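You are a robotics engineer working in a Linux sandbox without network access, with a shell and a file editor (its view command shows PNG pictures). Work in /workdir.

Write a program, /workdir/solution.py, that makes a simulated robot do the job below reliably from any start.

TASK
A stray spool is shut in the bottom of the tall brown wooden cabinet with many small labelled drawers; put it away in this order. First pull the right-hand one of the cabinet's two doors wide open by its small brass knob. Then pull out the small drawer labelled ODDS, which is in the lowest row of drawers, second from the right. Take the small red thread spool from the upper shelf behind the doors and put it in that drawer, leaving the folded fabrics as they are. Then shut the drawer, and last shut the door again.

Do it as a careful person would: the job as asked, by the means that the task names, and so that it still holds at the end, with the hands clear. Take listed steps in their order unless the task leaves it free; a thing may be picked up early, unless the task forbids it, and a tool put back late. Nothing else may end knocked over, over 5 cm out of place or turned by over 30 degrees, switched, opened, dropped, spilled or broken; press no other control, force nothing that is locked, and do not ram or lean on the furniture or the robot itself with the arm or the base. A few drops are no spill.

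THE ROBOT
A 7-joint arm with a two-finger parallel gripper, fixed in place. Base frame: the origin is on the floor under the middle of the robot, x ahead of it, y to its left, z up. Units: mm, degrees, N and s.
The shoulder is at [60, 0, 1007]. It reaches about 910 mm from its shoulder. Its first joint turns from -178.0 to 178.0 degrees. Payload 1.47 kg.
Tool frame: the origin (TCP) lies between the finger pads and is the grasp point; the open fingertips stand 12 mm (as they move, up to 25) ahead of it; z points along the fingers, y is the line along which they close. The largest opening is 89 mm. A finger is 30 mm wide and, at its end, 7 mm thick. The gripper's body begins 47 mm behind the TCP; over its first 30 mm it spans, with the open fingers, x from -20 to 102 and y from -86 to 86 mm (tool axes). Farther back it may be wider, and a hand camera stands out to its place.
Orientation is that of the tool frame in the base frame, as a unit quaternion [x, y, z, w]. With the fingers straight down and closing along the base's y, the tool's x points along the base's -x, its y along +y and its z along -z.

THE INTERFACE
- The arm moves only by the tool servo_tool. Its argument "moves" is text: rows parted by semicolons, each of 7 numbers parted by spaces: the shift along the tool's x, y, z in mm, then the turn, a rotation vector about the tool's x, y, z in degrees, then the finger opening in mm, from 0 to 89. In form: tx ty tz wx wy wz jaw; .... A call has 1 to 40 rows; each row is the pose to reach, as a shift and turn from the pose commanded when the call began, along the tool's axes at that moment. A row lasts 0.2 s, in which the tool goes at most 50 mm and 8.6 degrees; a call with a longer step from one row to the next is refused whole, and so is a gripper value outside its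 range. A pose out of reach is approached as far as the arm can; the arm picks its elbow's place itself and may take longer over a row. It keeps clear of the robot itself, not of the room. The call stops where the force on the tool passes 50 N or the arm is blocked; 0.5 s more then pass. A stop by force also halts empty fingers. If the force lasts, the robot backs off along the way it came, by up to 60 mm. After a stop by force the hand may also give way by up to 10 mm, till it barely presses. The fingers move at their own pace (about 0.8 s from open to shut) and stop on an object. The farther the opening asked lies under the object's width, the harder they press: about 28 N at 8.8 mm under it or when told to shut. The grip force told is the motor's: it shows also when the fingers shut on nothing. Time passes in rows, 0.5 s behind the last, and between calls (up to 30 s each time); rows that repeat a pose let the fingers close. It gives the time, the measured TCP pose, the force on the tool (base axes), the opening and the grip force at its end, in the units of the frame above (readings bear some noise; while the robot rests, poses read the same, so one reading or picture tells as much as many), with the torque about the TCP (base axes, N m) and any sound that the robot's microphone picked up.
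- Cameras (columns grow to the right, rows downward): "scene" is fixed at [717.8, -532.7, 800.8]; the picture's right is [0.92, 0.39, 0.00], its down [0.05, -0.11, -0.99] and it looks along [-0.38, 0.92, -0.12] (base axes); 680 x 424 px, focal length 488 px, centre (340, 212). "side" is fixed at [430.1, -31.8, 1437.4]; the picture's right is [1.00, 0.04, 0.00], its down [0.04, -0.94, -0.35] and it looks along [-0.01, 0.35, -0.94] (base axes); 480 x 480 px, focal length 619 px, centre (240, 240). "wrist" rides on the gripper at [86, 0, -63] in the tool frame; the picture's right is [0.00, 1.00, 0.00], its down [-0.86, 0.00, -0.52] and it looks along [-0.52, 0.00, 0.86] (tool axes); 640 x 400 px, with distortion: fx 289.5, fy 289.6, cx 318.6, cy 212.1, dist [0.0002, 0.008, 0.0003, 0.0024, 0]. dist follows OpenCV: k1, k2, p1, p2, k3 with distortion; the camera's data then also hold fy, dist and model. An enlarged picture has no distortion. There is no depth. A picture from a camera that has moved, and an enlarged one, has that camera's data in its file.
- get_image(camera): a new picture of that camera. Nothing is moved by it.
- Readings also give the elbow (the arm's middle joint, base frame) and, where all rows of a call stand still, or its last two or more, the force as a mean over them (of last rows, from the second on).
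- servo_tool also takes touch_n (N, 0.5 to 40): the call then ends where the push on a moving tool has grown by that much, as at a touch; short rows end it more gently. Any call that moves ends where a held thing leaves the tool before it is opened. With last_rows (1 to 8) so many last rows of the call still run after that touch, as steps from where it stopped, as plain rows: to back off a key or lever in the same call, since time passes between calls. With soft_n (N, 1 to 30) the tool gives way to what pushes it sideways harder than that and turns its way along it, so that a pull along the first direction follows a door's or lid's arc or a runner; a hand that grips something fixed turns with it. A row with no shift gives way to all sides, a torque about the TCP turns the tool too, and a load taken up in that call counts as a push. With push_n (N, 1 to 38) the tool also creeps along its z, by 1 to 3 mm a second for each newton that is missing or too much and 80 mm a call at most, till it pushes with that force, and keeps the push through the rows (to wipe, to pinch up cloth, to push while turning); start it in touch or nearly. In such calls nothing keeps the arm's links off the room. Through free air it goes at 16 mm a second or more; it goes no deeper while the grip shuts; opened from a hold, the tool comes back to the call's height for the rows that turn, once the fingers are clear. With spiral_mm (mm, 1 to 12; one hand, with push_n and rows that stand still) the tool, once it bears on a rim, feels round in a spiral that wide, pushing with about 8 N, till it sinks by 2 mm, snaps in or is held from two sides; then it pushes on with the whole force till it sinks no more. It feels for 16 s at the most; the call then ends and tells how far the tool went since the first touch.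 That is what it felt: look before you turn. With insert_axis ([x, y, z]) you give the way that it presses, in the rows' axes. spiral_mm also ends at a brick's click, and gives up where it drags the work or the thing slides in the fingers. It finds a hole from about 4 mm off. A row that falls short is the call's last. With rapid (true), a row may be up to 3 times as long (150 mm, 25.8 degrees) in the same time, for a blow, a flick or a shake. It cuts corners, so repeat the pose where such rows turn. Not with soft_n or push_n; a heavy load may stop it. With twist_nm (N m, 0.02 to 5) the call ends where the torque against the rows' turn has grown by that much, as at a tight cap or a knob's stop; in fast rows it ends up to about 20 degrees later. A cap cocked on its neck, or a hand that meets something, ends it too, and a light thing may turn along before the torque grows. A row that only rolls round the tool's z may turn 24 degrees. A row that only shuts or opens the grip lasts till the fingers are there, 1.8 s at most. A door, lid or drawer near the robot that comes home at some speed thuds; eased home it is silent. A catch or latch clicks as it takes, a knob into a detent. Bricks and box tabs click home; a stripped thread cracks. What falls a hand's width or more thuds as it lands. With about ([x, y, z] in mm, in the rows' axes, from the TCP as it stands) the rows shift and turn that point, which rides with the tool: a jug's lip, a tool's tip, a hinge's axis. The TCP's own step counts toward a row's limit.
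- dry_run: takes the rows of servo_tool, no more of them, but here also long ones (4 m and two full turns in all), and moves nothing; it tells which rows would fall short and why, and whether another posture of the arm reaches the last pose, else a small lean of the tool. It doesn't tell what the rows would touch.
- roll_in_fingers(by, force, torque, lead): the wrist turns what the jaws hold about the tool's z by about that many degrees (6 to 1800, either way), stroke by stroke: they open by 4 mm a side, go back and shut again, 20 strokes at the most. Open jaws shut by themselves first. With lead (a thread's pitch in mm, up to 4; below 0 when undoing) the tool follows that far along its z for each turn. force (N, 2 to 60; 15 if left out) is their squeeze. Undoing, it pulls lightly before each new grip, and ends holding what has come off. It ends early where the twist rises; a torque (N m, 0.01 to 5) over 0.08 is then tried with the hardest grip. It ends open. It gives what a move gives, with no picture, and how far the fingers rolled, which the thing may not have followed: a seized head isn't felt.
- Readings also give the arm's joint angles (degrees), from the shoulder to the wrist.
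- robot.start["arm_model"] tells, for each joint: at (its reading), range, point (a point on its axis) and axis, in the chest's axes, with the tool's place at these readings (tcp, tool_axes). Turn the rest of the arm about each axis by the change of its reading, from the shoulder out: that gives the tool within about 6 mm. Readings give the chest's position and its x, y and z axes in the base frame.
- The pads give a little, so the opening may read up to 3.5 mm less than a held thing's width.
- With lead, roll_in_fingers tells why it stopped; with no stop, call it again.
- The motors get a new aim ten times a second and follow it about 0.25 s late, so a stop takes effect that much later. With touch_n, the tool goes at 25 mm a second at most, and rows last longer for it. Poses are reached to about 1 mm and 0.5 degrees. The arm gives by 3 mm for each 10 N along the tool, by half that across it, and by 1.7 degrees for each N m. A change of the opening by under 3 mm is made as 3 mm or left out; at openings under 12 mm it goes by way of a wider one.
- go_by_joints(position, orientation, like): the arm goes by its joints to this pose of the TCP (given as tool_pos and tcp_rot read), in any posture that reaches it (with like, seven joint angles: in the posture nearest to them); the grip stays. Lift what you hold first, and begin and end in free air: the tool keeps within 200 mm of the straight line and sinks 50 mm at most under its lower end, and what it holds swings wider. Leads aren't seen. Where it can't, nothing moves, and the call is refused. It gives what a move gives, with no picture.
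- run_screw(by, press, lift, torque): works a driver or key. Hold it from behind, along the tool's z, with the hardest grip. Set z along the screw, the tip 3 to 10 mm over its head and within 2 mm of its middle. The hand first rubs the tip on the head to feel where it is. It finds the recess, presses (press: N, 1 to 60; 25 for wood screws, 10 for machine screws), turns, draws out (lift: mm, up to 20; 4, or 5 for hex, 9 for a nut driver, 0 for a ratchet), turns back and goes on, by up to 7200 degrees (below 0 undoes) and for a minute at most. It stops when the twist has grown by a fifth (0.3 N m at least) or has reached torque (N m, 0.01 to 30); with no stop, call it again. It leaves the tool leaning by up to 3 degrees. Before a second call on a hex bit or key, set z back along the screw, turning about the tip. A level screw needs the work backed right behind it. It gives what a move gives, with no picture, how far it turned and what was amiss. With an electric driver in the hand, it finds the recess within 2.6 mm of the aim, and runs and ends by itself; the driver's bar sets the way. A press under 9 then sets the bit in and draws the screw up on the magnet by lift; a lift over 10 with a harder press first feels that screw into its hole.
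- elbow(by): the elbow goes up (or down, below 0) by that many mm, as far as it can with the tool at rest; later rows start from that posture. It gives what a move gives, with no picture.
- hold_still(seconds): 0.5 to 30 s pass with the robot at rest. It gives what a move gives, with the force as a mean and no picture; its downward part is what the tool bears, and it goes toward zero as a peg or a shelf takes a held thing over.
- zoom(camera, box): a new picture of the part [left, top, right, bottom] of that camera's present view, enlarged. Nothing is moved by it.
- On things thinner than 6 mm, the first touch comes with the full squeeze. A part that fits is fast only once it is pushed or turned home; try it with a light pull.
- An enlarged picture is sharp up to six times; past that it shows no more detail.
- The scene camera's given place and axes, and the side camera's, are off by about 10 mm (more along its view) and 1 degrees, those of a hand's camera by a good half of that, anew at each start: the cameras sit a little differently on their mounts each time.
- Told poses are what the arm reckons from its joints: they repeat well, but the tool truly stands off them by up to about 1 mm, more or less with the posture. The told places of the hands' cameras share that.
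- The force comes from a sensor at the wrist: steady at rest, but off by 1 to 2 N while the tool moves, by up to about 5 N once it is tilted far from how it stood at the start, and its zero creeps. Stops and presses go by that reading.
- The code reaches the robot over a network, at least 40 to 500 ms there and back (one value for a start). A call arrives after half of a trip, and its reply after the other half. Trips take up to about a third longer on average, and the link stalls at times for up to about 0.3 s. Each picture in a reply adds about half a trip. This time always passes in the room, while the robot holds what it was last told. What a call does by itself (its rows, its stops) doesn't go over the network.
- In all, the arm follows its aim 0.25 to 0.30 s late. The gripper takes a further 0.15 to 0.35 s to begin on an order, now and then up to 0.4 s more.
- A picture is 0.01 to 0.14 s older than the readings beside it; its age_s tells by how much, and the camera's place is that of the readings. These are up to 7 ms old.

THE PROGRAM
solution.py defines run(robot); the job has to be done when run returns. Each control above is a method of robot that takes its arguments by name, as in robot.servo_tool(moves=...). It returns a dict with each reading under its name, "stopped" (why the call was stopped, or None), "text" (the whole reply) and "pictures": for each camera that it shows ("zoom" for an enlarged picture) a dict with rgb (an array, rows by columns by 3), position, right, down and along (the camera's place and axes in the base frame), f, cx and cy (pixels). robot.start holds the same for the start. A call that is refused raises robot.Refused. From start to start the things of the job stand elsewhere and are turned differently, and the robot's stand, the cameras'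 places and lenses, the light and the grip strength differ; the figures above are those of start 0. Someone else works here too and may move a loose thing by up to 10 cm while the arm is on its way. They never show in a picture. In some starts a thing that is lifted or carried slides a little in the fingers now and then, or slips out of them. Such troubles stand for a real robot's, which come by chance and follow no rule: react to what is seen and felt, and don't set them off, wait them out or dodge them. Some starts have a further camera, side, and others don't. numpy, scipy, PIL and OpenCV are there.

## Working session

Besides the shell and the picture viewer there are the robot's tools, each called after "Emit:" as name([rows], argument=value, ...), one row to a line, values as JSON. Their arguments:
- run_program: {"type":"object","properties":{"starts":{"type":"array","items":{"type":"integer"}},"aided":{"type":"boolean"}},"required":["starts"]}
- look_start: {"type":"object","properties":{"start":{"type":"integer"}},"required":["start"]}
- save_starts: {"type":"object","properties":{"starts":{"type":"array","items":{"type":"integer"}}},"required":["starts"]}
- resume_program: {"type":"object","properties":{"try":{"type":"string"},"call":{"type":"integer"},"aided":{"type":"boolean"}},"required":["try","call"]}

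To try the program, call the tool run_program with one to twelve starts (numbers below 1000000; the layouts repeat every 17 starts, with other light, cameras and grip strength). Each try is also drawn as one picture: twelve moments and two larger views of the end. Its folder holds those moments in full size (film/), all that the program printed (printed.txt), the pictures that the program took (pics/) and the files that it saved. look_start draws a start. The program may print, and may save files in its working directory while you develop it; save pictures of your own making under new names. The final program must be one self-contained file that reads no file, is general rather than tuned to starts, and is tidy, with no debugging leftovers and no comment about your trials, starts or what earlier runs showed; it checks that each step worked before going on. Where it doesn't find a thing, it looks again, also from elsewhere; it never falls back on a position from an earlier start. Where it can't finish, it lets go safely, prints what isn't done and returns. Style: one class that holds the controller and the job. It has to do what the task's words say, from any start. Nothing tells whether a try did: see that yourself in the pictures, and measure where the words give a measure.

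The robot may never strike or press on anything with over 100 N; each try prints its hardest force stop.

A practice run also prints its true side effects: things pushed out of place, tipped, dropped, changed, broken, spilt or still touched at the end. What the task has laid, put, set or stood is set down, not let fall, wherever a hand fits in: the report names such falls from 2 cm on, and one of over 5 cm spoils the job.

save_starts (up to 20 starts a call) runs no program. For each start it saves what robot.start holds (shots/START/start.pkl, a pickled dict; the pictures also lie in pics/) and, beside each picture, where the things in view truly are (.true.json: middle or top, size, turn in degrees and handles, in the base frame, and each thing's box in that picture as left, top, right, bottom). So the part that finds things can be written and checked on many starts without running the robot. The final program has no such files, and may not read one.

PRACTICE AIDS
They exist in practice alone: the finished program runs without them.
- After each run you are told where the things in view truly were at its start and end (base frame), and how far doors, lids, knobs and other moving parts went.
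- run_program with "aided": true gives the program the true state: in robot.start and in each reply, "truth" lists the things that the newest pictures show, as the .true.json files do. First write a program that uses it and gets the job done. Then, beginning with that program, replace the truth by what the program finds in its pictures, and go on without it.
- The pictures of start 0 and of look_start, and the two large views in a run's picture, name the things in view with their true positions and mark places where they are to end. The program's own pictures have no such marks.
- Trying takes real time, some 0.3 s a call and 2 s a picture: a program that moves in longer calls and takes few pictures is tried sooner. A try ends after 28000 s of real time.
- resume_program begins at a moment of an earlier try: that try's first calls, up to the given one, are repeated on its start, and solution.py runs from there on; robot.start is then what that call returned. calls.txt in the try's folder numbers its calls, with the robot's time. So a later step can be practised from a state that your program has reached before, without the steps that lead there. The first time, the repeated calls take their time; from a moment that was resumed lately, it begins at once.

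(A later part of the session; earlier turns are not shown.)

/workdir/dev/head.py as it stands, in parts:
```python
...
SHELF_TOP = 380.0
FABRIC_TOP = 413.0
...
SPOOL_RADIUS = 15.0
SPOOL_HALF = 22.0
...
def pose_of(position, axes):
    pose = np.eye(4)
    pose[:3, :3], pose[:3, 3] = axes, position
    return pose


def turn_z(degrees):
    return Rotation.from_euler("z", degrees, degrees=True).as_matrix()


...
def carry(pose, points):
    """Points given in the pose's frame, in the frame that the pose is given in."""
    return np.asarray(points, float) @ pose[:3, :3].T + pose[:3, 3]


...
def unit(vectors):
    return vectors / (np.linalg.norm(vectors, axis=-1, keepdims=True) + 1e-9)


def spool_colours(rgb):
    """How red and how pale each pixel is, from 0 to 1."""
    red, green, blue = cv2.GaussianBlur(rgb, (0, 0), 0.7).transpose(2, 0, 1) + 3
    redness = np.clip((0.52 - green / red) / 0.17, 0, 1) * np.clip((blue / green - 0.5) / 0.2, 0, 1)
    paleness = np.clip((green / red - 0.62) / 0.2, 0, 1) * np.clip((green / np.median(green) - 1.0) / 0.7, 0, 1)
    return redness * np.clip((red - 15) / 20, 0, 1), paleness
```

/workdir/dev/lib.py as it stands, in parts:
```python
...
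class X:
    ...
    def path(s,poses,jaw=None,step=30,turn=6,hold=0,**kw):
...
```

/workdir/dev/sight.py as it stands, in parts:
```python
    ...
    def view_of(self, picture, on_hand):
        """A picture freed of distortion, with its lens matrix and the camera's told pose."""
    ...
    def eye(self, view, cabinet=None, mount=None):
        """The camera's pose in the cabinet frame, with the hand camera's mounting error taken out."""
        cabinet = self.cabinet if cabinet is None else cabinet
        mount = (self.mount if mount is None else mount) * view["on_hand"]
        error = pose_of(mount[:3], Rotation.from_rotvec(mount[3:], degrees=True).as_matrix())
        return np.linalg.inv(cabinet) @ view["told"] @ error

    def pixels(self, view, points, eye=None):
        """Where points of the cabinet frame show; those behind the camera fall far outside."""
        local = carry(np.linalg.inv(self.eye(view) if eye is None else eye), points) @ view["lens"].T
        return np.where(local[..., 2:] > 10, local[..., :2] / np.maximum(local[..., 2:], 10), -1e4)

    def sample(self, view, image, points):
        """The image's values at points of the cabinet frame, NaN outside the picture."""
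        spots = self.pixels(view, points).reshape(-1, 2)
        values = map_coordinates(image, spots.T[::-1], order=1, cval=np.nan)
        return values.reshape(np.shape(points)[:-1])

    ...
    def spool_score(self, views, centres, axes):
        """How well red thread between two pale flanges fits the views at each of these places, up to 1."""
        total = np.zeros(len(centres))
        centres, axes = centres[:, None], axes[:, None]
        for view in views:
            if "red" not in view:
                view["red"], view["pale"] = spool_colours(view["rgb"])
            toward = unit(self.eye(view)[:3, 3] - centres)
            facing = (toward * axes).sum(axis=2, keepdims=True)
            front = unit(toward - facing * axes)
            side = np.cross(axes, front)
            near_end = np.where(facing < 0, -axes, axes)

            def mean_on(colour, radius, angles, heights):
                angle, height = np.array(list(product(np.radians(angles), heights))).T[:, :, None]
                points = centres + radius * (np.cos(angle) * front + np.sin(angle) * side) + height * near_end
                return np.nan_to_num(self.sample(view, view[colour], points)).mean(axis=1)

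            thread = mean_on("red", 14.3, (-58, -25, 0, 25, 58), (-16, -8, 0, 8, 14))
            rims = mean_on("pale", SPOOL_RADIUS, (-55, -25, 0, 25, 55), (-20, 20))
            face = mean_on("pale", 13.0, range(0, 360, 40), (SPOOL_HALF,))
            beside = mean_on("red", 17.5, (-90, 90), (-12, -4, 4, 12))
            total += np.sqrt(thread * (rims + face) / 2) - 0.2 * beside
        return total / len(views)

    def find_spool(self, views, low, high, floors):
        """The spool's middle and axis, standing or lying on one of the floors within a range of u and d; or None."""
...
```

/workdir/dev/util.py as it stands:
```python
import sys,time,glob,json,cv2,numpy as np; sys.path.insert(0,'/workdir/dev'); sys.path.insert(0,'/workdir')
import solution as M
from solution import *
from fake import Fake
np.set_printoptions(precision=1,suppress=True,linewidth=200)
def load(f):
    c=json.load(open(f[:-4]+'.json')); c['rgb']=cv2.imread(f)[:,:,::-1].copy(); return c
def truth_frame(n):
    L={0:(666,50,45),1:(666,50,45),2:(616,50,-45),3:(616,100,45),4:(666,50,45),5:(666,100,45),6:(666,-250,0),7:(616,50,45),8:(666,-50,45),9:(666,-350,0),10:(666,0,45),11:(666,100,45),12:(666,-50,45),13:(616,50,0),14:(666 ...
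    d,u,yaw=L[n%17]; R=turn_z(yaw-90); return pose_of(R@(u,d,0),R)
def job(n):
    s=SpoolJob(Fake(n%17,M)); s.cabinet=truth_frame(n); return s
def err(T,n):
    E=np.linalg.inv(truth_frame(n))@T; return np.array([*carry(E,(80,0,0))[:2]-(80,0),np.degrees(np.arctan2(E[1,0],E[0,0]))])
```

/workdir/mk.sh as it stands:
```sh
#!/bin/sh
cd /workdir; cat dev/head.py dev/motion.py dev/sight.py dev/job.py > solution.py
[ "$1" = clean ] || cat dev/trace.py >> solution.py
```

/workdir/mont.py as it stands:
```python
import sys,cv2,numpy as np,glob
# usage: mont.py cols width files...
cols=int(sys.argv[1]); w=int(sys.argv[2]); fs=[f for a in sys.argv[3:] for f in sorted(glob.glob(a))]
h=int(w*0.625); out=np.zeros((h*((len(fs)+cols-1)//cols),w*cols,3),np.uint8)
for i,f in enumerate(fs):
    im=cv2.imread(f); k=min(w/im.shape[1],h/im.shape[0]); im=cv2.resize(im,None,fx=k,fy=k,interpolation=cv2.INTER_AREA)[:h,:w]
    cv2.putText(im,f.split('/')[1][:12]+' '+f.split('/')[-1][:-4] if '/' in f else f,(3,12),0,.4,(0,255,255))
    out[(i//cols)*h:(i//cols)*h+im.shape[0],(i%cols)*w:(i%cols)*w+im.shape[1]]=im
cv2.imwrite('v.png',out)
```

```bash
cd /workdir; cat runs/009_start0/log.txt | cut -c1-220; ls runs/009_start0/pics | head -80
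```

```text
   0.0 match_grid 19.5
   2.5 glide pos [  22.3 -243.9  864.7] h-0 p90 F [-0.1 -0.1  0.1] w 49.9 q [41, -10, 0, 146, 0, 44, -139] gap 143  
   4.7 begin 0 pos [  20.2 -200.6  849.9] h-0 p58 F [-0.4  0.1  0. ] w 49.9 q [56, -6, -28, 160, -55, -8, -142] gap 111  
   4.7 fit_cabinet 7 0.09 mount [ 0.  -1.5  1.3 -0.1 -0.1 -0.1] cab [505.74, 432.9, -44.03]
   7.4 begin 0 pos [ -71.  -160.1  899.9] h-40 p50 F [-0.6  0.2 -0.3] w 49.9 q [60, -4, 2, 142, -65, 36, -72] gap 109  
   7.4 fit_cabinet 15 0.13 mount [ 2.7 -1.8  1.9 -0.2  0.  -0.2] cab [503.61, 435.54, -43.99]
   7.4 fit_cabinet 15 0.13 mount [ 2.7 -1.8  1.9 -0.2  0.  -0.2] cab [503.59, 435.58, -43.99]
  12.3 begin 0 pos [ 149.7 -160.1  899.8] h40 p50 F [0.8 0.5 0. ] w 49.9 q [2, 29, 1, 102, -130, -55, -116] gap 109  
  12.3 fit_cabinet 23 0.14 mount [ 3.7 -2.3  2.5 -0.3 -0.3  0. ] cab [504.79, 434.88, -44.34]
  12.3 fit_cabinet 24 0.15 mount [ 3.7 -2.3  2.6 -0.3 -0.3  0. ] cab [504.82, 434.83, -44.35]
  12.3 survey -> True
  21.1 begin 2 pos [ 39.7 -64.4 607.8] h0 p55 F [0.1 0.1 0.1] w 49.9 q [4, 73, 43, 116, 32, -42, 112] gap 48  
  21.1 knob_state door 0.0 score 0.080 (believed 0.0)
  23.0 glide pos [ 40.9 -45.2 579.5] h0 p55 F [0.3 0.1 0.2] w 49.9 q [8, 78, 41, 108, 31, -39, 111] gap 44  
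  25.0 glide pos [ 40.6 -33.6 563.4] h0 p55 F [-0.3  0.1  0.2] w 49.9 q [10, 81, 40, 104, 31, -38, 110] gap 30  
  27.0 glide pos [ 40.3 -33.7 563.3] h0 p55 F [-1.4  0.2  0. ] w 23.6 q [10, 81, 40, 104, 31, -38, 110] gap 30  
  29.3 glide pos [  58.7 -103.4  563.4] h16 p55 F [-2.1  1.4  0.4] w 23.6 q [-6, 78, 40, 120, 14, -32, 103] gap 83  
  31.5 glide pos [  96.6 -166.1  563.4] h33 p55 F [-1.8 -0.5  1.1] w 23.6 q [-22, 73, 37, 127, 0, -18, 92] gap 83  
  33.6 glide pos [ 149.5 -215.   563.5] h48 p55 F [-2.4 -0.5  0.7] w 23.6 q [-33, 70, 35, 125, -9, 3, 80] gap 82  
  35.9 glide pos [ 214.8 -248.4  563.5] h64 p55 F [-1.6 -1.4  0.8] w 23.6 q [-40, 70, 36, 113, -16, 26, 68] gap 82  
  38.0 glide pos [ 287.3 -262.5  563.6] h81 p55 F [-0.3 -2.4  0.1] w 23.6 q [-38, 74, 37, 94, -20, 49, 55] gap 83  
  40.3 glide pos [ 359.3 -255.9  563.6] h97 p55 F [ 0.3 -3.  -0.1] w 23.6 q [-28, 84, 35, 63, -22, 72, 39] gap 82  
  40.3 lead_knob -> True
  42.1 glide pos [ 359.1 -254.4  564.6] h96 p55 F [ 0.9  0.3 -0.1] w 50.4 q [-28, 84, 35, 62, -22, 72, 39] gap 34  
  43.7 glide pos [ 390.3 -250.6  609.3] h96 p55 F [0.6 0.1 0.1] w 50.4 q [-27, 83, 36, 55, -20, 80, 37] gap 66  
  43.7 knob_state door 95.75 score 0.083 (believed 96.0)
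  43.7 work_knob -> None
  49.1 begin 0 pos [120.3 -80.  767.5] h-0 p35 F [ 0.1 -0.1 -0.6] w 50.4 q [-17, 54, 44, 138, -3, -46, 136] gap 83  
  49.1 knob_state drawer 0.0 score 0.097 (believed 0.0)
  51.1 glide pos [119.6 -52.  748.4] h0 p35 F [0.1 0.2 0. ] w 50.4 q [-13, 59, 43, 131, -2, -45, 135] gap 57  
  53.1 glide pos [119.3 -35.1 737.4] h0 p35 F [-0.1  0.5  0. ] w 50.4 q [-11, 62, 42, 127, -2, -44, 134] gap 43  
  55.0 glide pos [120.1 -35.3 737.1] h-0 p35 F [ 2.5 -0.   0.5] w 19.9 q [-10, 62, 42, 127, -2, -44, 134] gap 37  
  57.2 glide pos [ 119.5 -103.7  737.2] h0 p35 F [-0.6  0.6  0.3] w 19.9 q [-19, 60, 42, 140, -7, -51, 134] gap 100  
  59.5 glide pos [ 119.  -173.1  737.2] h0 p35 F [-2.5  0.7  0.3] w 19.9 q [-26, 58, 39, 151, -15, -57, 134] gap 83  
  59.5 lead_knob -> True
  61.3 glide pos [ 120.  -173.   737.3] h0 p35 F [-0.1  0.4 -0.1] w 50.4 q [-26, 58, 39, 151, -15, -57, 134] gap 47  
  63.0 glide pos [ 119.6 -218.5  767.7] h0 p35 F [-0.2  0.2  0.3] w 50.4 q [-34, 50, 41, 161, -19, -57, 135] gap 77  
  63.0 knob_state drawer 137.88 score 0.107 (believed 138.0)
  63.0 work_knob -> None
  67.5 begin 0 pos [ 134.1 -126.   564.9] h0 p45 F [-0.3 -0.1  0. ] w 50.4 q [-12, 82, 31, 121, -10, -47, 128] gap 27  
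  67.5 find_spool [114.6  62.2 402. ] [0. 0. 1.] score 0.89
  76.1 glide pos [115.  -13.4 453.7] h0 p30 F [-0.3  0.3  0.4] w 55.2 q [41, 90, -11, 78, 167, 50, 16] gap 28  
  76.1 begin 39 pos [115.  -13.4 453.7] h0 p30 F [-0.3  0.3  0.4] w 55.2 q [41, 90, -11, 78, 167, 50, 16] gap 28  
  76.1 find_spool [116.  70. 402.] [0. 0. 1.] score 0.98
  76.1 find_spool [115.6  64.2 402. ] [0. 0. 1.] score 0.91
  78.4 glide pos [115.5  23.8 434.6] h-0 p30 F [0.1 0.4 0.1] w 55.6 q [38, 99, -8, 59, 165, 40, 15] gap 12  
  81.0 glide pos [115.8  49.1 419. ] h-0 p30 F [-0.3  0.6  0. ] w 55.6 q [36, 112, -6, 35, 160, 29, 18] gap 12  
  83.0 glide pos [115.9  49.2 419.1] h-0 p30 F [-0.3  0.3  0.2] w 30.8 q [36, 112, -6, 35, 160, 29, 18] gap 12  
  84.6 glide pos [116.2  43.8 430. ] h-0 p30 F [-0.1  0.3  0.1] w 30.8 q [35, 105, -4, 47, 161, 33, 14] gap 5  
  86.6 glide pos [114.2 -13.9 453.7] h-0 p30 F [-0.2  0.2  0. ] w 30.8 q [33, 90, -3, 77, 163, 48, 8] gap 20  
  86.6 take_spool -> True
  96.7 begin 1 pos [117.6 -78.1 856.1] h-0 p62 F [0.1 0.1 0. ] w 30.4 q [-7, 38, 55, 100, 133, -34, 22] gap 43  
  98.1 glide pos [119.8 -78.3 805.2] h0 p62 F [ 0.3 -0.   0.1] w 0.0 q [-3, 41, 48, 102, 128, -28, 27] gap 43 stopped in row 4: the held thing left the tool; the commanded pose is now the measured one 
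 101.3 glide pos [121.7 -78.5 805.2] h0 p62 F [ 0.1 -0.1  0.2] w 42.0 q [-3, 41, 48, 102, 128, -28, 27] gap 43  
 103.3 glide pos [122.1 -79.2 857.1] h0 p62 F [-0.1 -0.1 -0.1] w 42.0 q [-8, 39, 56, 99, 132, -35, 22] gap 44  
 103.3 set_spool_down -> False
 105.9 glide pos [ 119.5 -100.   849.7] h-0 p70 F [ 0.6 -0.   0. ] w 49.9 q [-6, 43, 56, 95, 134, -45, 19] gap 41  
 105.9 begin 9 pos [ 119.5 -100.   849.7] h-0 p70 F [ 0.6 -0.   0. ] w 49.9 q [-6, 43, 56, 95, 134, -45, 19] gap 41  
 105.9 find_spool None
 107.8 begin 0 pos [ 119.4 -150.   860.1] h-0 p65 F [-0.2  0.1  0.3] w 49.9 q [-21, 30, 63, 114, 139, -32, 19] gap 106  
 107.8 find_spool None
 110.0 begin 0 pos [  89.6 -109.6  880.2] h-30 p75 F [ 0.1  0.1 -0.3] w 49.9 q [11, 37, 42, 90, 141, -54, 50] gap 26  
 110.0 find_spool None
 115.7 begin 0 pos [ 135.3 -125.5  565. ] h0 p45 F [-0.3  0.1  0.5] w 49.9 q [41, 59, -14, 116, 155, 43, 19] gap 27  
 115.7 find_spool None
 121.9 begin 0 pos [  99.2 -109.7  540.2] h-20 p40 F [-0.5  0.4 -0.1] w 49.9 q [59, 86, -20, 113, 11, -60, -150] gap 46  
 121.9 find_spool None
 128.1 begin 0 pos [ 170.4 -109.7  539.9] h20 p40 F [-0.2 -0.1  0.4] w 49.9 q [30, 68, -14, 104, 127, 54, 20] gap 27  
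 128.1 find_spool None
 130.2 begin 0 pos [135.2 -89.7 500.4] h-0 p35 F [-0.1  0.  -0.1] w 49.9 q [14, 75, 9, 101, 155, 47, -7] gap 41  
 130.2 find_spool None
 139.7 begin 0 pos [119.6 -99.8 850.1] h0 p80 F [ 0.2 -0.1  0. ] w 49.9 q [48, 16, -18, 120, 14, 35, 155] gap 34  
 139.7 find_spool None
 141.6 begin 0 pos [ 120.2 -150.5  859.9] h0 p65 F [-0.1  0.3  0.1] w 49.9 q [44, 3, -13, 142, 32, 13, 136] gap 106  
 141.6 find_spool None
 150.1 begin 0 pos [  90.5 -110.4  880.2] h-30 p75 F [ 0.1 -0.2 -0.1] w 49.9 q [39, 8, -4, 127, -9, 31, -153] gap 55  
 150.1 find_spool None
000_scene.json
000_scene.png
000_side.json
000_side.png
000_wrist.json
000_wrist.png
003_wrist.json
003_wrist.png
006_wrist.json
006_wrist.png
009_wrist.json
009_wrist.png
015_wrist.json
015_wrist.png
031_wrist.json
031_wrist.png
035_wrist.json
035_wrist.png
045_wrist.json
045_wrist.png
049_wrist.json
049_wrist.png
054_wrist.json
054_wrist.png
075_wrist.json
075_wrist.png
077_wrist.json
077_wrist.png
080_wrist.json
080_wrist.png
083_wrist.json
083_wrist.png
087_wrist.json
087_wrist.png
091_wrist.json
091_wrist.png
094_wrist.json
094_wrist.png
100_wrist.json
100_wrist.png
102_wrist.json
102_wrist.png
106_wrist.json
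106_wrist.png
```

View /workdir/runs/009_start0/film.png

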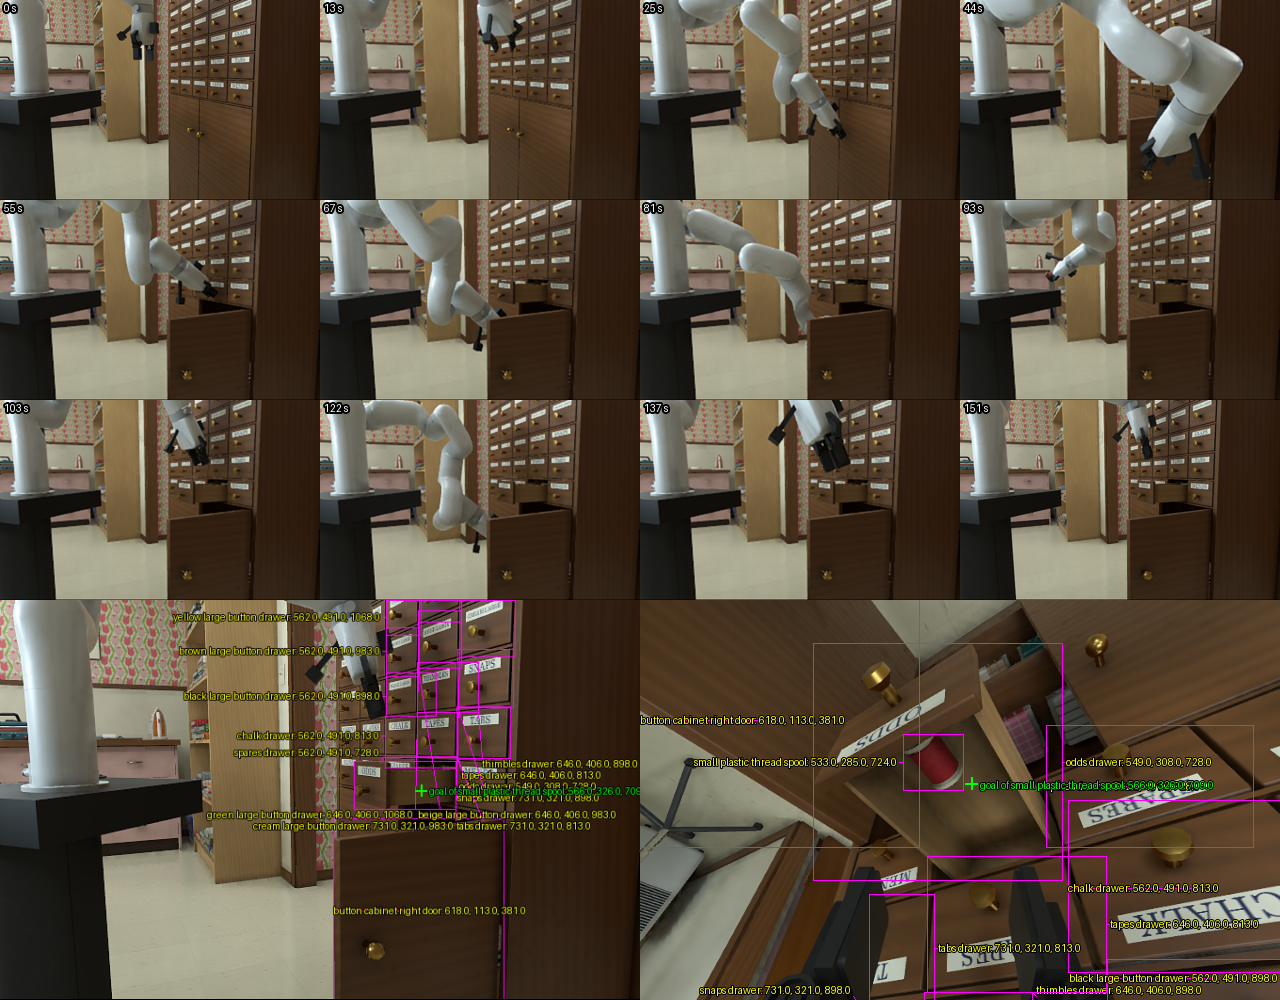

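```bash
cd /workdir; cat runs/009_start2/log.txt | cut -c1-200 | sed -n '1,14p;38,75p'; cat runs/009_start0/calls.txt | sed -n '50,76p' | cut -c1-250; ls runs/009_start0 runs/009_start0/film
```

```text
   0.0 match_grid 9.1
   2.3 glide pos [ 226.9 -311.8  879.6] h-0 pnan F [-0.1 -0.   0.1] w 49.9 q [-95, -3, -1, 135, 0, 47, 84] gap 166  
   5.1 begin 0 pos [  20.2 -200.7  850. ] h0 p58 F [ 0.1 -0.4 -0.2] w 49.9 q [-60, -11, 5, 158, 82, 6, 90] gap 87  
   5.1 fit_cabinet 7 0.93 mount [-0.  -0.3  0.3  0.1 -0.1 -0.1] cab [404.8, -473.61, -134.44]
   8.1 begin 0 pos [ -70.2 -159.9  900.4] h-40 p50 F [ 0.1 -0.3  0. ] w 49.9 q [-51, 6, 32, 138, 109, -42, 123] gap 109  
   8.1 fit_cabinet 15 0.76 mount [-0.2 -5.6 -4.2 -0.4 -0.2 -0.1] cab [400.26, -470.22, -134.59]
   8.1 fit_cabinet 15 0.76 mount [-0.1 -5.6 -4.2 -0.4 -0.2 -0.1] cab [400.29, -470.21, -134.59]
  13.8 begin 0 pos [ 149.9 -160.2  899.5] h40 p50 F [-0.  -0.3 -0.4] w 49.9 q [-115, 7, 25, 127, 48, 54, 62] gap 108  
  13.8 fit_cabinet 24 0.62 mount [ 0.8 -6.2 -4.  -0.5 -0.3  0.1] cab [400.32, -470.5, -134.79]
  13.8 fit_cabinet 24 0.62 mount [ 0.8 -6.2 -4.  -0.5 -0.3  0.1] cab [400.33, -470.49, -134.79]
  13.8 survey -> True
  19.8 begin 3 pos [ 40.5 -59.8 611.5] h0 p60 F [-0.1 -0.1 -0.5] w 49.9 q [-104, 75, 53, 118, 46, -40, 84] gap 36  
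  19.8 knob_state door 0.25 score 0.081 (believed 0.0)
  22.3 glide pos [ 40.  -42.2 581. ] h0 p60 F [ 0.1 -0.5  0. ] w 49.9 q [-100, 80, 50, 111, 45, -38, 84] gap 32  
  68.0 knob_state drawer 137.88 score 0.087 (believed 138.0)
  68.0 work_knob -> None
  72.6 begin 0 pos [ 134.7 -125.2  565. ] h0 p45 F [-0.1 -0.6  0.1] w 50.4 q [-82, 57, 3, 115, 141, 37, 4] gap 27  
  72.6 find_spool [112.  51. 402.] [0. 0. 1.] score 0.90
  81.7 glide pos [ 96.5  -6.2 469.2] h-15 p45 F [ 0.2 -0.5  0.1] w 55.7 q [-55, 96, -15, 84, -8, -45, -160] gap 19  
  81.7 begin 32 pos [ 96.5  -6.2 469.2] h-15 p45 F [ 0.2 -0.5  0.1] w 55.7 q [-55, 96, -15, 84, -8, -45, -160] gap 19  
  81.7 find_spool [113.   53.6 402. ] [0. 0. 1.] score 0.97
  81.7 find_spool [112.4  51.4 402. ] [0. 0. 1.] score 0.93
  84.6 glide pos [105.   21.3 441.1] h-15 p45 F [ 0.1 -0.6  0.1] w 55.2 q [-56, 105, -17, 68, -10, -38, -155] gap 20  
  87.5 glide pos [111.2  41.  419.4] h-15 p45 F [ 0.1 -0.5  0.2] w 55.7 q [-59, 113, -16, 50, -12, -30, -154] gap 26  
  89.8 glide pos [111.1  41.2 419.7] h-15 p45 F [ 0.2 -0.6  0.2] w 30.8 q [-59, 113, -17, 50, -12, -30, -154] gap 36  
  91.6 glide pos [109.8  37.4 432.2] h-15 p45 F [ 0.1 -0.6 -0.2] w 30.8 q [-58, 109, -17, 58, -11, -33, -154] gap 29  
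  93.6 glide pos [ 96.6  -6.  469.2] h-15 p45 F [ 0.1 -0.5 -0.2] w 30.8 q [-52, 97, -19, 83, -8, -46, -153] gap 18  
  93.6 take_spool -> True
  97.7 hop FAILED pos [ 215.7 -406.2  441. ] h-71 p84 F [-0.3 -0.3  0. ] w 29.7 q [-73, 90, -36, 115, -50, -43, -125] gap 86  
 103.5 begin 4 pos [121.2 -75.3 853.5] h-1 p67 F [-0.1 -0.5  0. ] w 29.7 q [-45, 38, -46, 98, -122, -48, -72] gap 32  
 106.4 glide pos [119.  -76.1 783.6] h0 p67 F [-0.2 -0.2 -0.2] w 29.7 q [-50, 42, -38, 102, -115, -41, -82] gap 31  
 111.8 glide pos [118.1 -75.4 755.1] h1 p67 F [-0.4 -0.7  0.7] w 29.7 q [-52, 45, -35, 102, -111, -38, -87] gap 13 stopped in row 22: the force on the tool changed by as much as was asked; the command
 114.2 glide pos [118.2 -75.3 755.1] h1 p67 F [-0.1 -0.3  0.1] w 41.6 q [-52, 45, -35, 102, -111, -38, -87] gap 13  
 117.3 glide pos [120.6 -75.9 853.8] h-0 p67 F [-0.1 -0.5 -0.1] w 41.6 q [-45, 38, -46, 98, -123, -48, -73] gap 32  
 117.3 set_spool_down -> True
 120.6 glide pos [120.  -99.9 850.1] h-0 p70 F [-0.1 -0.5  0. ] w 49.7 q [-43, 37, -47, 100, -126, -48, -72] gap 48  
 120.6 begin 9 pos [120.  -99.9 850.1] h-0 p70 F [-0.1 -0.5  0. ] w 49.7 q [-43, 37, -47, 100, -126, -48, -72] gap 48  
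 120.6 find_spool None
 122.9 begin 0 pos [ 120.3 -149.7  860.2] h-0 p65 F [ 0.4 -0.9  0. ] w 49.7 q [-46, 23, -46, 118, -123, -40, -85] gap 106  
 122.9 find_spool None
 125.9 begin 9 pos [  89.8 -109.7  879.9] h-30 p65 F [-0.1  0.1 -0.2] w 49.7 q [-13, 33, -71, 113, -126, -39, -38] gap 59  
 125.9 find_spool None
 132.8 begin 0 pos [ 134.2 -125.1  564.9] h0 p45 F [ 0.4 -0.6 -0.1] w 49.7 q [-54, 87, -35, 110, -33, -73, -150] gap 27  
 132.8 find_spool None
 135.6 begin 0 pos [ 100.3 -110.4  540.2] h-20 p40 F [ 0.1 -0.4 -0.4] w 49.7 q [-44, 89, -23, 115, 0, -69, -149] gap 46  
 135.6 find_spool None
 143.9 begin 0 pos [ 170.7 -109.5  540.5] h20 p40 F [-0.  -0.7 -0.1] w 49.7 q [-70, 69, -18, 103, 118, 59, 20] gap 28  
 143.9 find_spool None
 146.6 begin 0 pos [134.7 -89.8 499.7] h0 p35 F [ 0.3 -0.6  0. ] w 49.7 q [-68, 74, -10, 104, 148, 58, 10] gap 39  
 146.6 find_spool None
 155.8 begin 0 pos [120.8 -99.7 850. ] h1 p80 F [ 0.8 -0.2  0.1] w 49.7 q [-58, 14, -13, 124, 13, 35, 145] gap 33  
 155.8 find_spool None
50 92.8 s go_by_joints
51 94.3 s go_by_joints
52 96.7 s go_by_joints
53 98.1 s servo_tool
54 101.3 s servo_tool
55 103.3 s servo_tool
56 104.5 s go_by_joints
57 105.9 s servo_tool
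58 106.2 s get_image
59 107.8 s go_by_joints
60 108.0 s get_image
61 110.0 s go_by_joints
62 110.3 s get_image
63 112.5 s go_by_joints
64 115.7 s go_by_joints
65 116.0 s get_image
66 119.1 s go_by_joints
67 121.9 s go_by_joints
68 122.1 s get_image
69 125.6 s go_by_joints
70 128.1 s go_by_joints
71 128.3 s get_image
72 130.2 s go_by_joints
73 130.4 s get_image
74 133.2 s go_by_joints
75 135.0 s go_by_joints
76 137.4 s go_by_joints
runs/009_start0:
calls.txt
film
film.png
log.txt
pics
printed.txt
solution.py

runs/009_start0/film:
00_0s.png
01_13s.png
02_25s.png
03_44s.png
04_55s.png
05_67s.png
06_81s.png
07_93s.png
08_103s.png
09_122s.png
10_137s.png
11_151s.png
```

```bash
cd /workdir; python mont.py 3 530 runs/009_start0/pics/{049,054,075,077,080,100}_wrist.png
```

```text
(no output)
```

View /workdir/v.png

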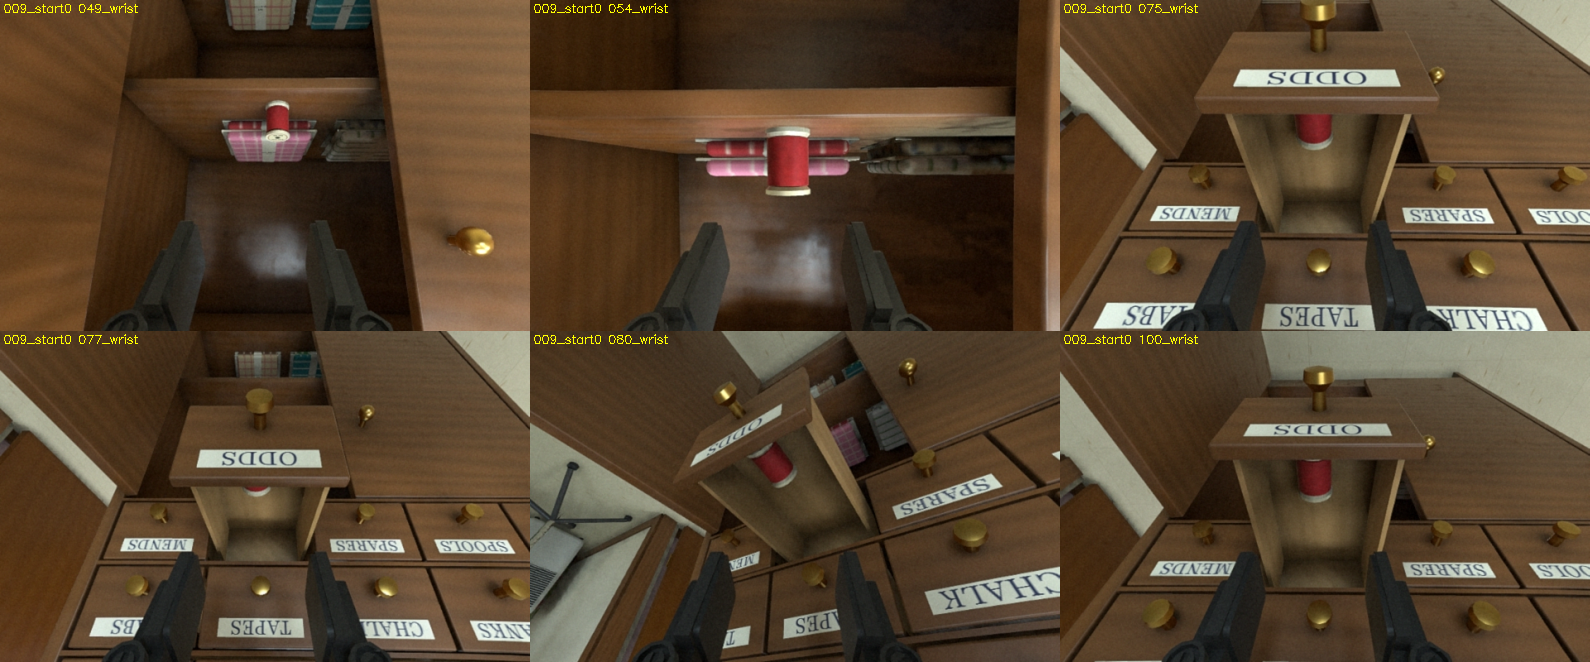

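```bash
cd /workdir; cat > t.py <<'E'
exec(open('dev/util.py').read())
cases=[(0,'runs/009_start0/pics/049_wrist.png',(504.82,434.83,-44.35),(3.7,-2.3,2.6,-.3,-.3,0),(114,59)),
(0,'runs/009_start0/pics/054_wrist.png',(504.82,434.83,-44.35),(3.7,-2.3,2.6,-.3,-.3,0),(114,59))]
import os
fs=sorted(glob.glob('runs/009_start2/pics/*_wrist.png')); print([os.path.basename(f)[:3] for f in fs])
for f in fs[8:10]: cases.append((2,f,(400.33,-470.49,-134.79),(.8,-6.2,-4,-.5,-.3,.1),(112,47)))
tiles=[]
for n,f,c,m,(u,d) in cases:
    s=job(n); T=s.cabinet; s.cabinet=pose_of((c[0],c[1],0),turn_z(c[2])); s.mount=np.array(m,float)
    p=carry(np.linalg.inv(s.cabinet)@T,(u,d,402)); print(p)
    v=s.view_of(load(f),True); c0=s.pixels(v,p); K=5
    x0,y0=(c0-50).astype(int); im=cv2.resize(v['rgb'][y0:y0+100,x0:x0+100],None,fx=K,fy=K,interpolation=cv2.INTER_CUBIC).clip(0,255).astype(np.uint8)[:,:,::-1].copy()
    for h,r in((22,15),(-22,15),(18,15),(-18,15)):
        a=np.radians(np.arange(0,360,15)); q=s.pixels(v,p+np.c_[r*np.cos(a),r*np.sin(a),h+0*a])
        for x,y in (q-(x0,y0)+.5)*K-.5: cv2.circle(im,(int(x),int(y)),1,(0,255,0),-1)
    tiles.append(im)
cv2.imwrite('v.png',np.vstack([np.hstack(tiles[:2]),np.hstack(tiles[2:])]))
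E
OMP_NUM_THREADS=1 python t.py
```

```text
['000', '004', '006', '010', '014', '030', '035', '045', '049', '054', '077', '079', '081', '085', '087', '092', '094', '100', '102', '105']
[115.2  59.3 402. ]
[115.2  59.3 402. ]
[112.6  46.8 402. ]
[112.6  46.8 402. ]
```

View /workdir/v.png

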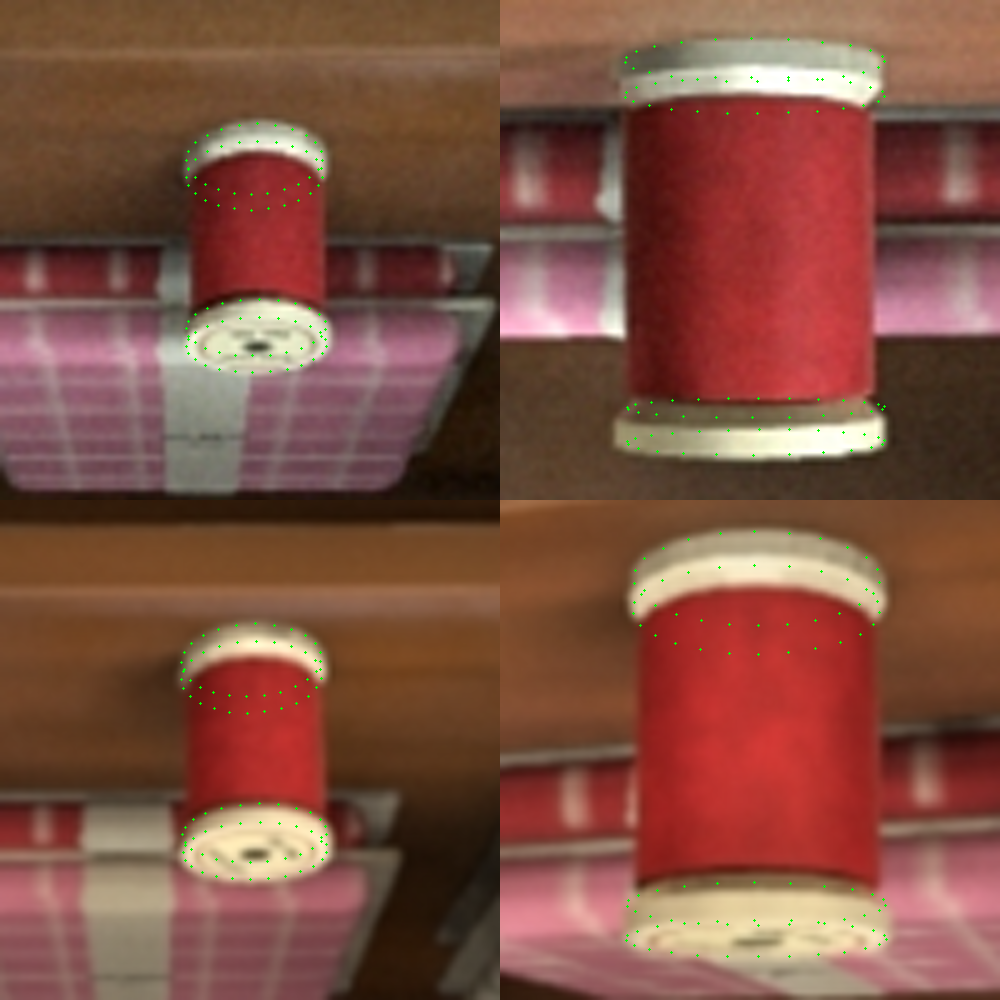

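```bash
cd /workdir; python - <<'E'
import re
p='dev/sight.py'; s=open(p).read()
old=s[s.index('            thread = mean_on("red", 14.3'):s.index('        return total / len(views)')]
new='''            thread = mean_on("red", 14.3, (-60, -30, 0, 30, 60), (-16, -8, 0, 8, 16))
            rims = mean_on("pale", SPOOL_RADIUS, (-55, -25, 0, 25, 55), (-20, 20))
            face = mean_on("pale", 13.5, range(0, 360, 40), (SPOOL_HALF,))
            beside = mean_on("red", 16.5, (-90, 90), (-12, -4, 4, 12))
            beyond = mean_on("red", 14.8, (-40, 0, 40), (-18.5, 18.5))
            total += np.sqrt(thread * (rims + face) / 2) - 0.2 * (beside + beyond)
'''
s=s.replace(old,new); open(p,'w').write(s)
E
./mk.sh clean; cat > t.py <<'E'
exec(open('dev/util.py').read())
cases=[(0,'runs/009_start0/pics/%s_wrist.png',('049','054'),(504.82,434.83,-44.35),(3.7,-2.3,2.6,-.3,-.3,0),(114,59)),
(2,'runs/009_start2/pics/%s_wrist.png',('049','054'),(400.33,-470.49,-134.79),(.8,-6.2,-4,-.5,-.3,.1),(112,47))]
for n,f,ks,c,m,(u,d) in cases:
    s=job(n); T=s.cabinet; s.cabinet=pose_of((c[0],c[1],0),turn_z(c[2])); s.mount=np.array(m,float)
    p=carry(np.linalg.inv(s.cabinet)@T,(u,d,402)); print('true',p)
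    vs=[s.view_of(load(f%k),True) for k in ks]
    for V in (vs[:1],vs[1:],vs):
        t=time.time(); r=s.find_spool(V,(16,16),(284,200),(SHELF_TOP,FABRIC_TOP)); print(r, r and '%.2f'%s.spool_score(V,r[0][None],r[1][None])[0], '%.1fs'%(time.time()-t))
        ds=np.arange(-10,11,2.); print((100*s.spool_score(V,p+np.outer(ds,(0,1,0)),np.tile((0,0,1.),(11,1)))).round())
E
OMP_NUM_THREADS=1 python t.py; python mont.py 3 530 runs/009_start2/pics/{077,079,081,100,102,105}_wrist.png
```

```text
true [115.2  59.3 402. ]
(array([114.6,  64.4, 402. ]), array([0., 0., 1.])) 0.85 0.1s
[46. 51. 61. 75. 81. 78. 78. 83. 82. 69. 59.]
(array([115.6,  74.8, 402. ]), array([0., 0., 1.])) 0.98 0.2s
[66. 70. 72. 74. 76. 79. 83. 88. 92. 94. 96.]
(array([115. ,  64.6, 402. ]), array([0., 0., 1.])) 0.87 0.3s
[56. 61. 66. 75. 79. 78. 80. 86. 87. 82. 78.]
true [112.6  46.8 402. ]
(array([112.6,  45.6, 402. ]), array([0., 0., 1.])) 0.86 0.1s
[45. 53. 59. 72. 85. 83. 77. 79. 81. 71. 57.]
(array([112.6,  50.2, 402. ]), array([0., 0., 1.])) 0.86 0.1s
[63. 66. 70. 77. 83. 82. 85. 86. 80. 69. 59.]
(array([112.4,  45.6, 402. ]), array([0., 0., 1.])) 0.85 0.2s
[54. 60. 65. 75. 84. 83. 81. 83. 81. 70. 58.]
```

View /workdir/v.png

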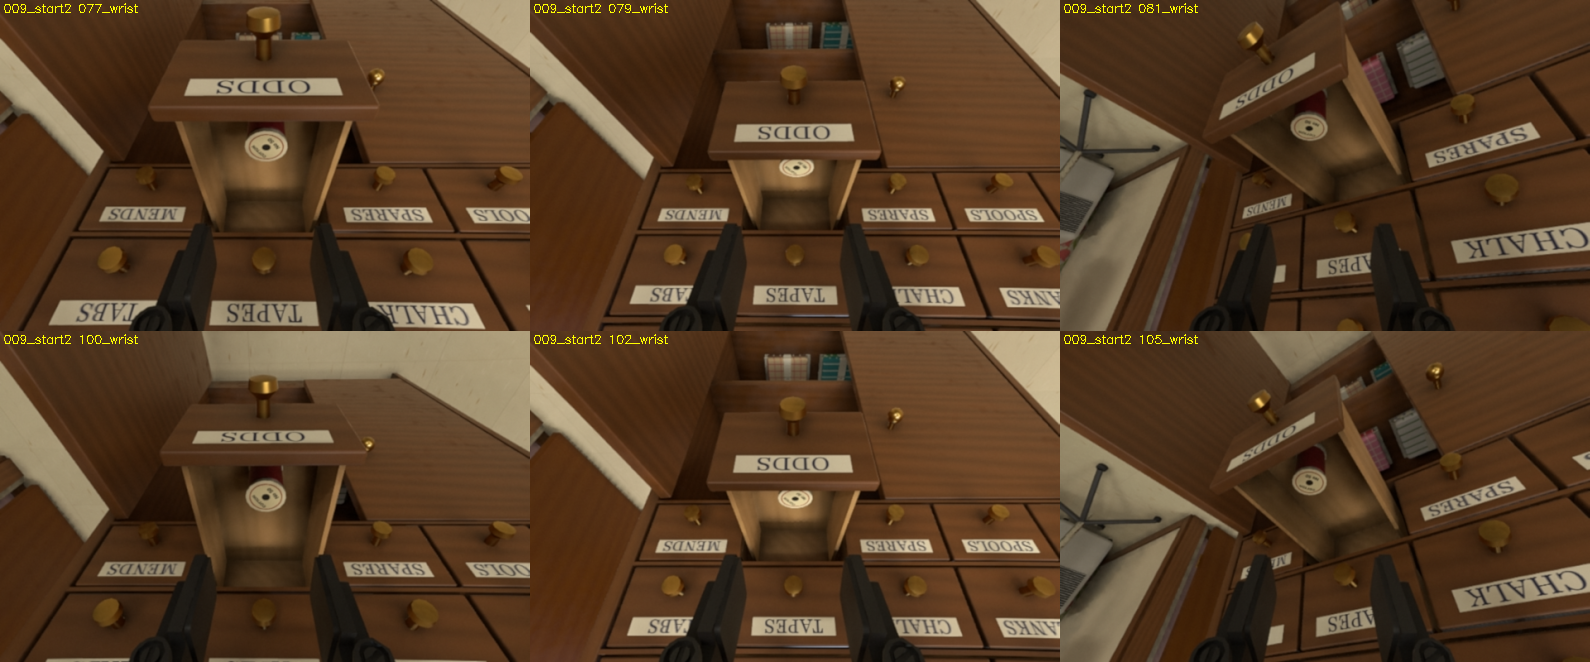

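```bash
cd /workdir; cat > t.py <<'E'
exec(open('dev/util.py').read())
cases=[(0,'runs/009_start0/pics/%s_wrist.png',('049','054'),('075','077','080','100','102','106'),(504.82,434.83,-44.35),(3.7,-2.3,2.6,-.3,-.3,0),(114,59)),
(2,'runs/009_start2/pics/%s_wrist.png',('049','054'),('077','079','081','100','102','105'),(400.33,-470.49,-134.79),(.8,-6.2,-4,-.5,-.3,.1),(112,47))]
tiles=[]
for n,f,ks,ds,c,m,(u,d) in cases:
    s=job(n); T=s.cabinet; s.cabinet=pose_of((c[0],c[1],0),turn_z(c[2])); s.mount=np.array(m,float)
    p=carry(np.linalg.inv(s.cabinet)@T,(u,d,402)); print('true',p)
    for k in ks:
        v=s.view_of(load(f%k),True); red=spool_colours(v['rgb'])[0]
        t=unit((s.eye(v)[:3,3]-p)*(1,1,0)); side=np.cross((0,0,1),t); print('elev %.0f'%np.degrees(np.arcsin(unit(s.eye(v)[:3,3]-p)[2])))
        h=np.r_[-21:-13:.5,13:21:.5]; print((10*s.sample(v,red,p+14.3*t+np.outer(h,(0,0,1)))).round().astype(int))
        x=np.r_[-18:-11:.5,11:18:.5]; print((10*s.sample(v,red,p+np.outer(x,side)+(0,0,-10))).round().astype(int))
    for k in ds:
        v=s.view_of(load(f%k),True); red=spool_colours(v['rgb'])[0]
        U,D=np.meshgrid(np.arange(74,167),np.arange(-124,0)); a=np.nan_to_num(s.sample(v,red,np.stack([U,D,763+0*U],-1)))
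        print(k,a.sum().round(),(a>.6).sum(), (cv2.blur(a,(7,7))>.7).sum()); tiles.append(np.pad(a,3,constant_values=.5))
cv2.imwrite('v.png',cv2.resize(np.vstack([np.hstack(tiles[:6]),np.hstack(tiles[6:])])*255,None,fx=2,fy=2))
print(h,x)
E
OMP_NUM_THREADS=1 python t.py
```

```text
true [115.2  59.3 402. ]
elev 26
[ 0  0  0  0  0  0  0  0  0  0  0  1  3  6  8 10 10 10 10 10  9  7  4  2  1  0  0  0  0  0  0  0]
[ 0  0  0  0  0  1  2  4  6  8  9 10 10 10 10 10 10  9  7  5  3  1  0  0  0  0  0  0]
elev 2
[ 0  0  0  0  0  0  0  0  0  0  0  7 10 10 10 10 10 10 10 10 10  9  6  2  0  0  0  0  0  0  0  0]
[ 7  7  8  8  7  7  8  8  8  6  6  8 10 10 10 10 10 10 10 10  9  5  0  0  0  0  0  0]
075 393.0 383 295
077 42.0 36 0
080 615.0 612 472
100 520.0 515 392
102 49.0 45 0
106 613.0 604 464
true [112.6  46.8 402. ]
elev 27
[ 0  0  0  0  0  0  0  0  0  0  0  0  0  3  6  8 10 10 10 10 10 10  9  6  2  0  0  0  0  0  0  0]
[ 0  0  0  0  0  1  3  5  7  8  9 10 10 10 10 10 10 10 10  8  7  4  1  1  0  0  0  0]
elev 15
[ 0  0  0  0  0  0  0  0  0  0  0  2  7 10 10 10 10 10 10 10 10 10  8  3  0  0  0  0  0  0  0  0]
[ 0  0  0  0  0  0  1  4  8 10 10 10 10 10 10 10 10 10 10 10  8  4  0  0  0  0  0  0]
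077 66.0 57 0
079 0.0 0 0
081 232.0 217 137
100 130.0 114 56
102 0.0 0 0
105 259.0 244 164
[-21.  -20.5 -20.  -19.5 -19.  -18.5 -18.  -17.5 -17.  -16.5 -16.  -15.5 -15.  -14.5 -14.  -13.5  13.   13.5  14.   14.5  15.   15.5  16.   16.5  17.   17.5  18.   18.5  19.   19.5  20.   20.5] [-18.  -17.5 -17.  -16.5 -16.  -15.5 -15.  -14.5 -14.  -13.5 -13.  -12.5 -12.  -11.5  11.   11.5  12.   12.5  13.   13.5  14.   14.5  15.   15.5  16.   16.5  17.   17.5][ WARN:0@0.392] global loadsave.cpp:1063 imwrite_ Unsupported depth image for selected encoder is fallbacked to CV_8U.
```

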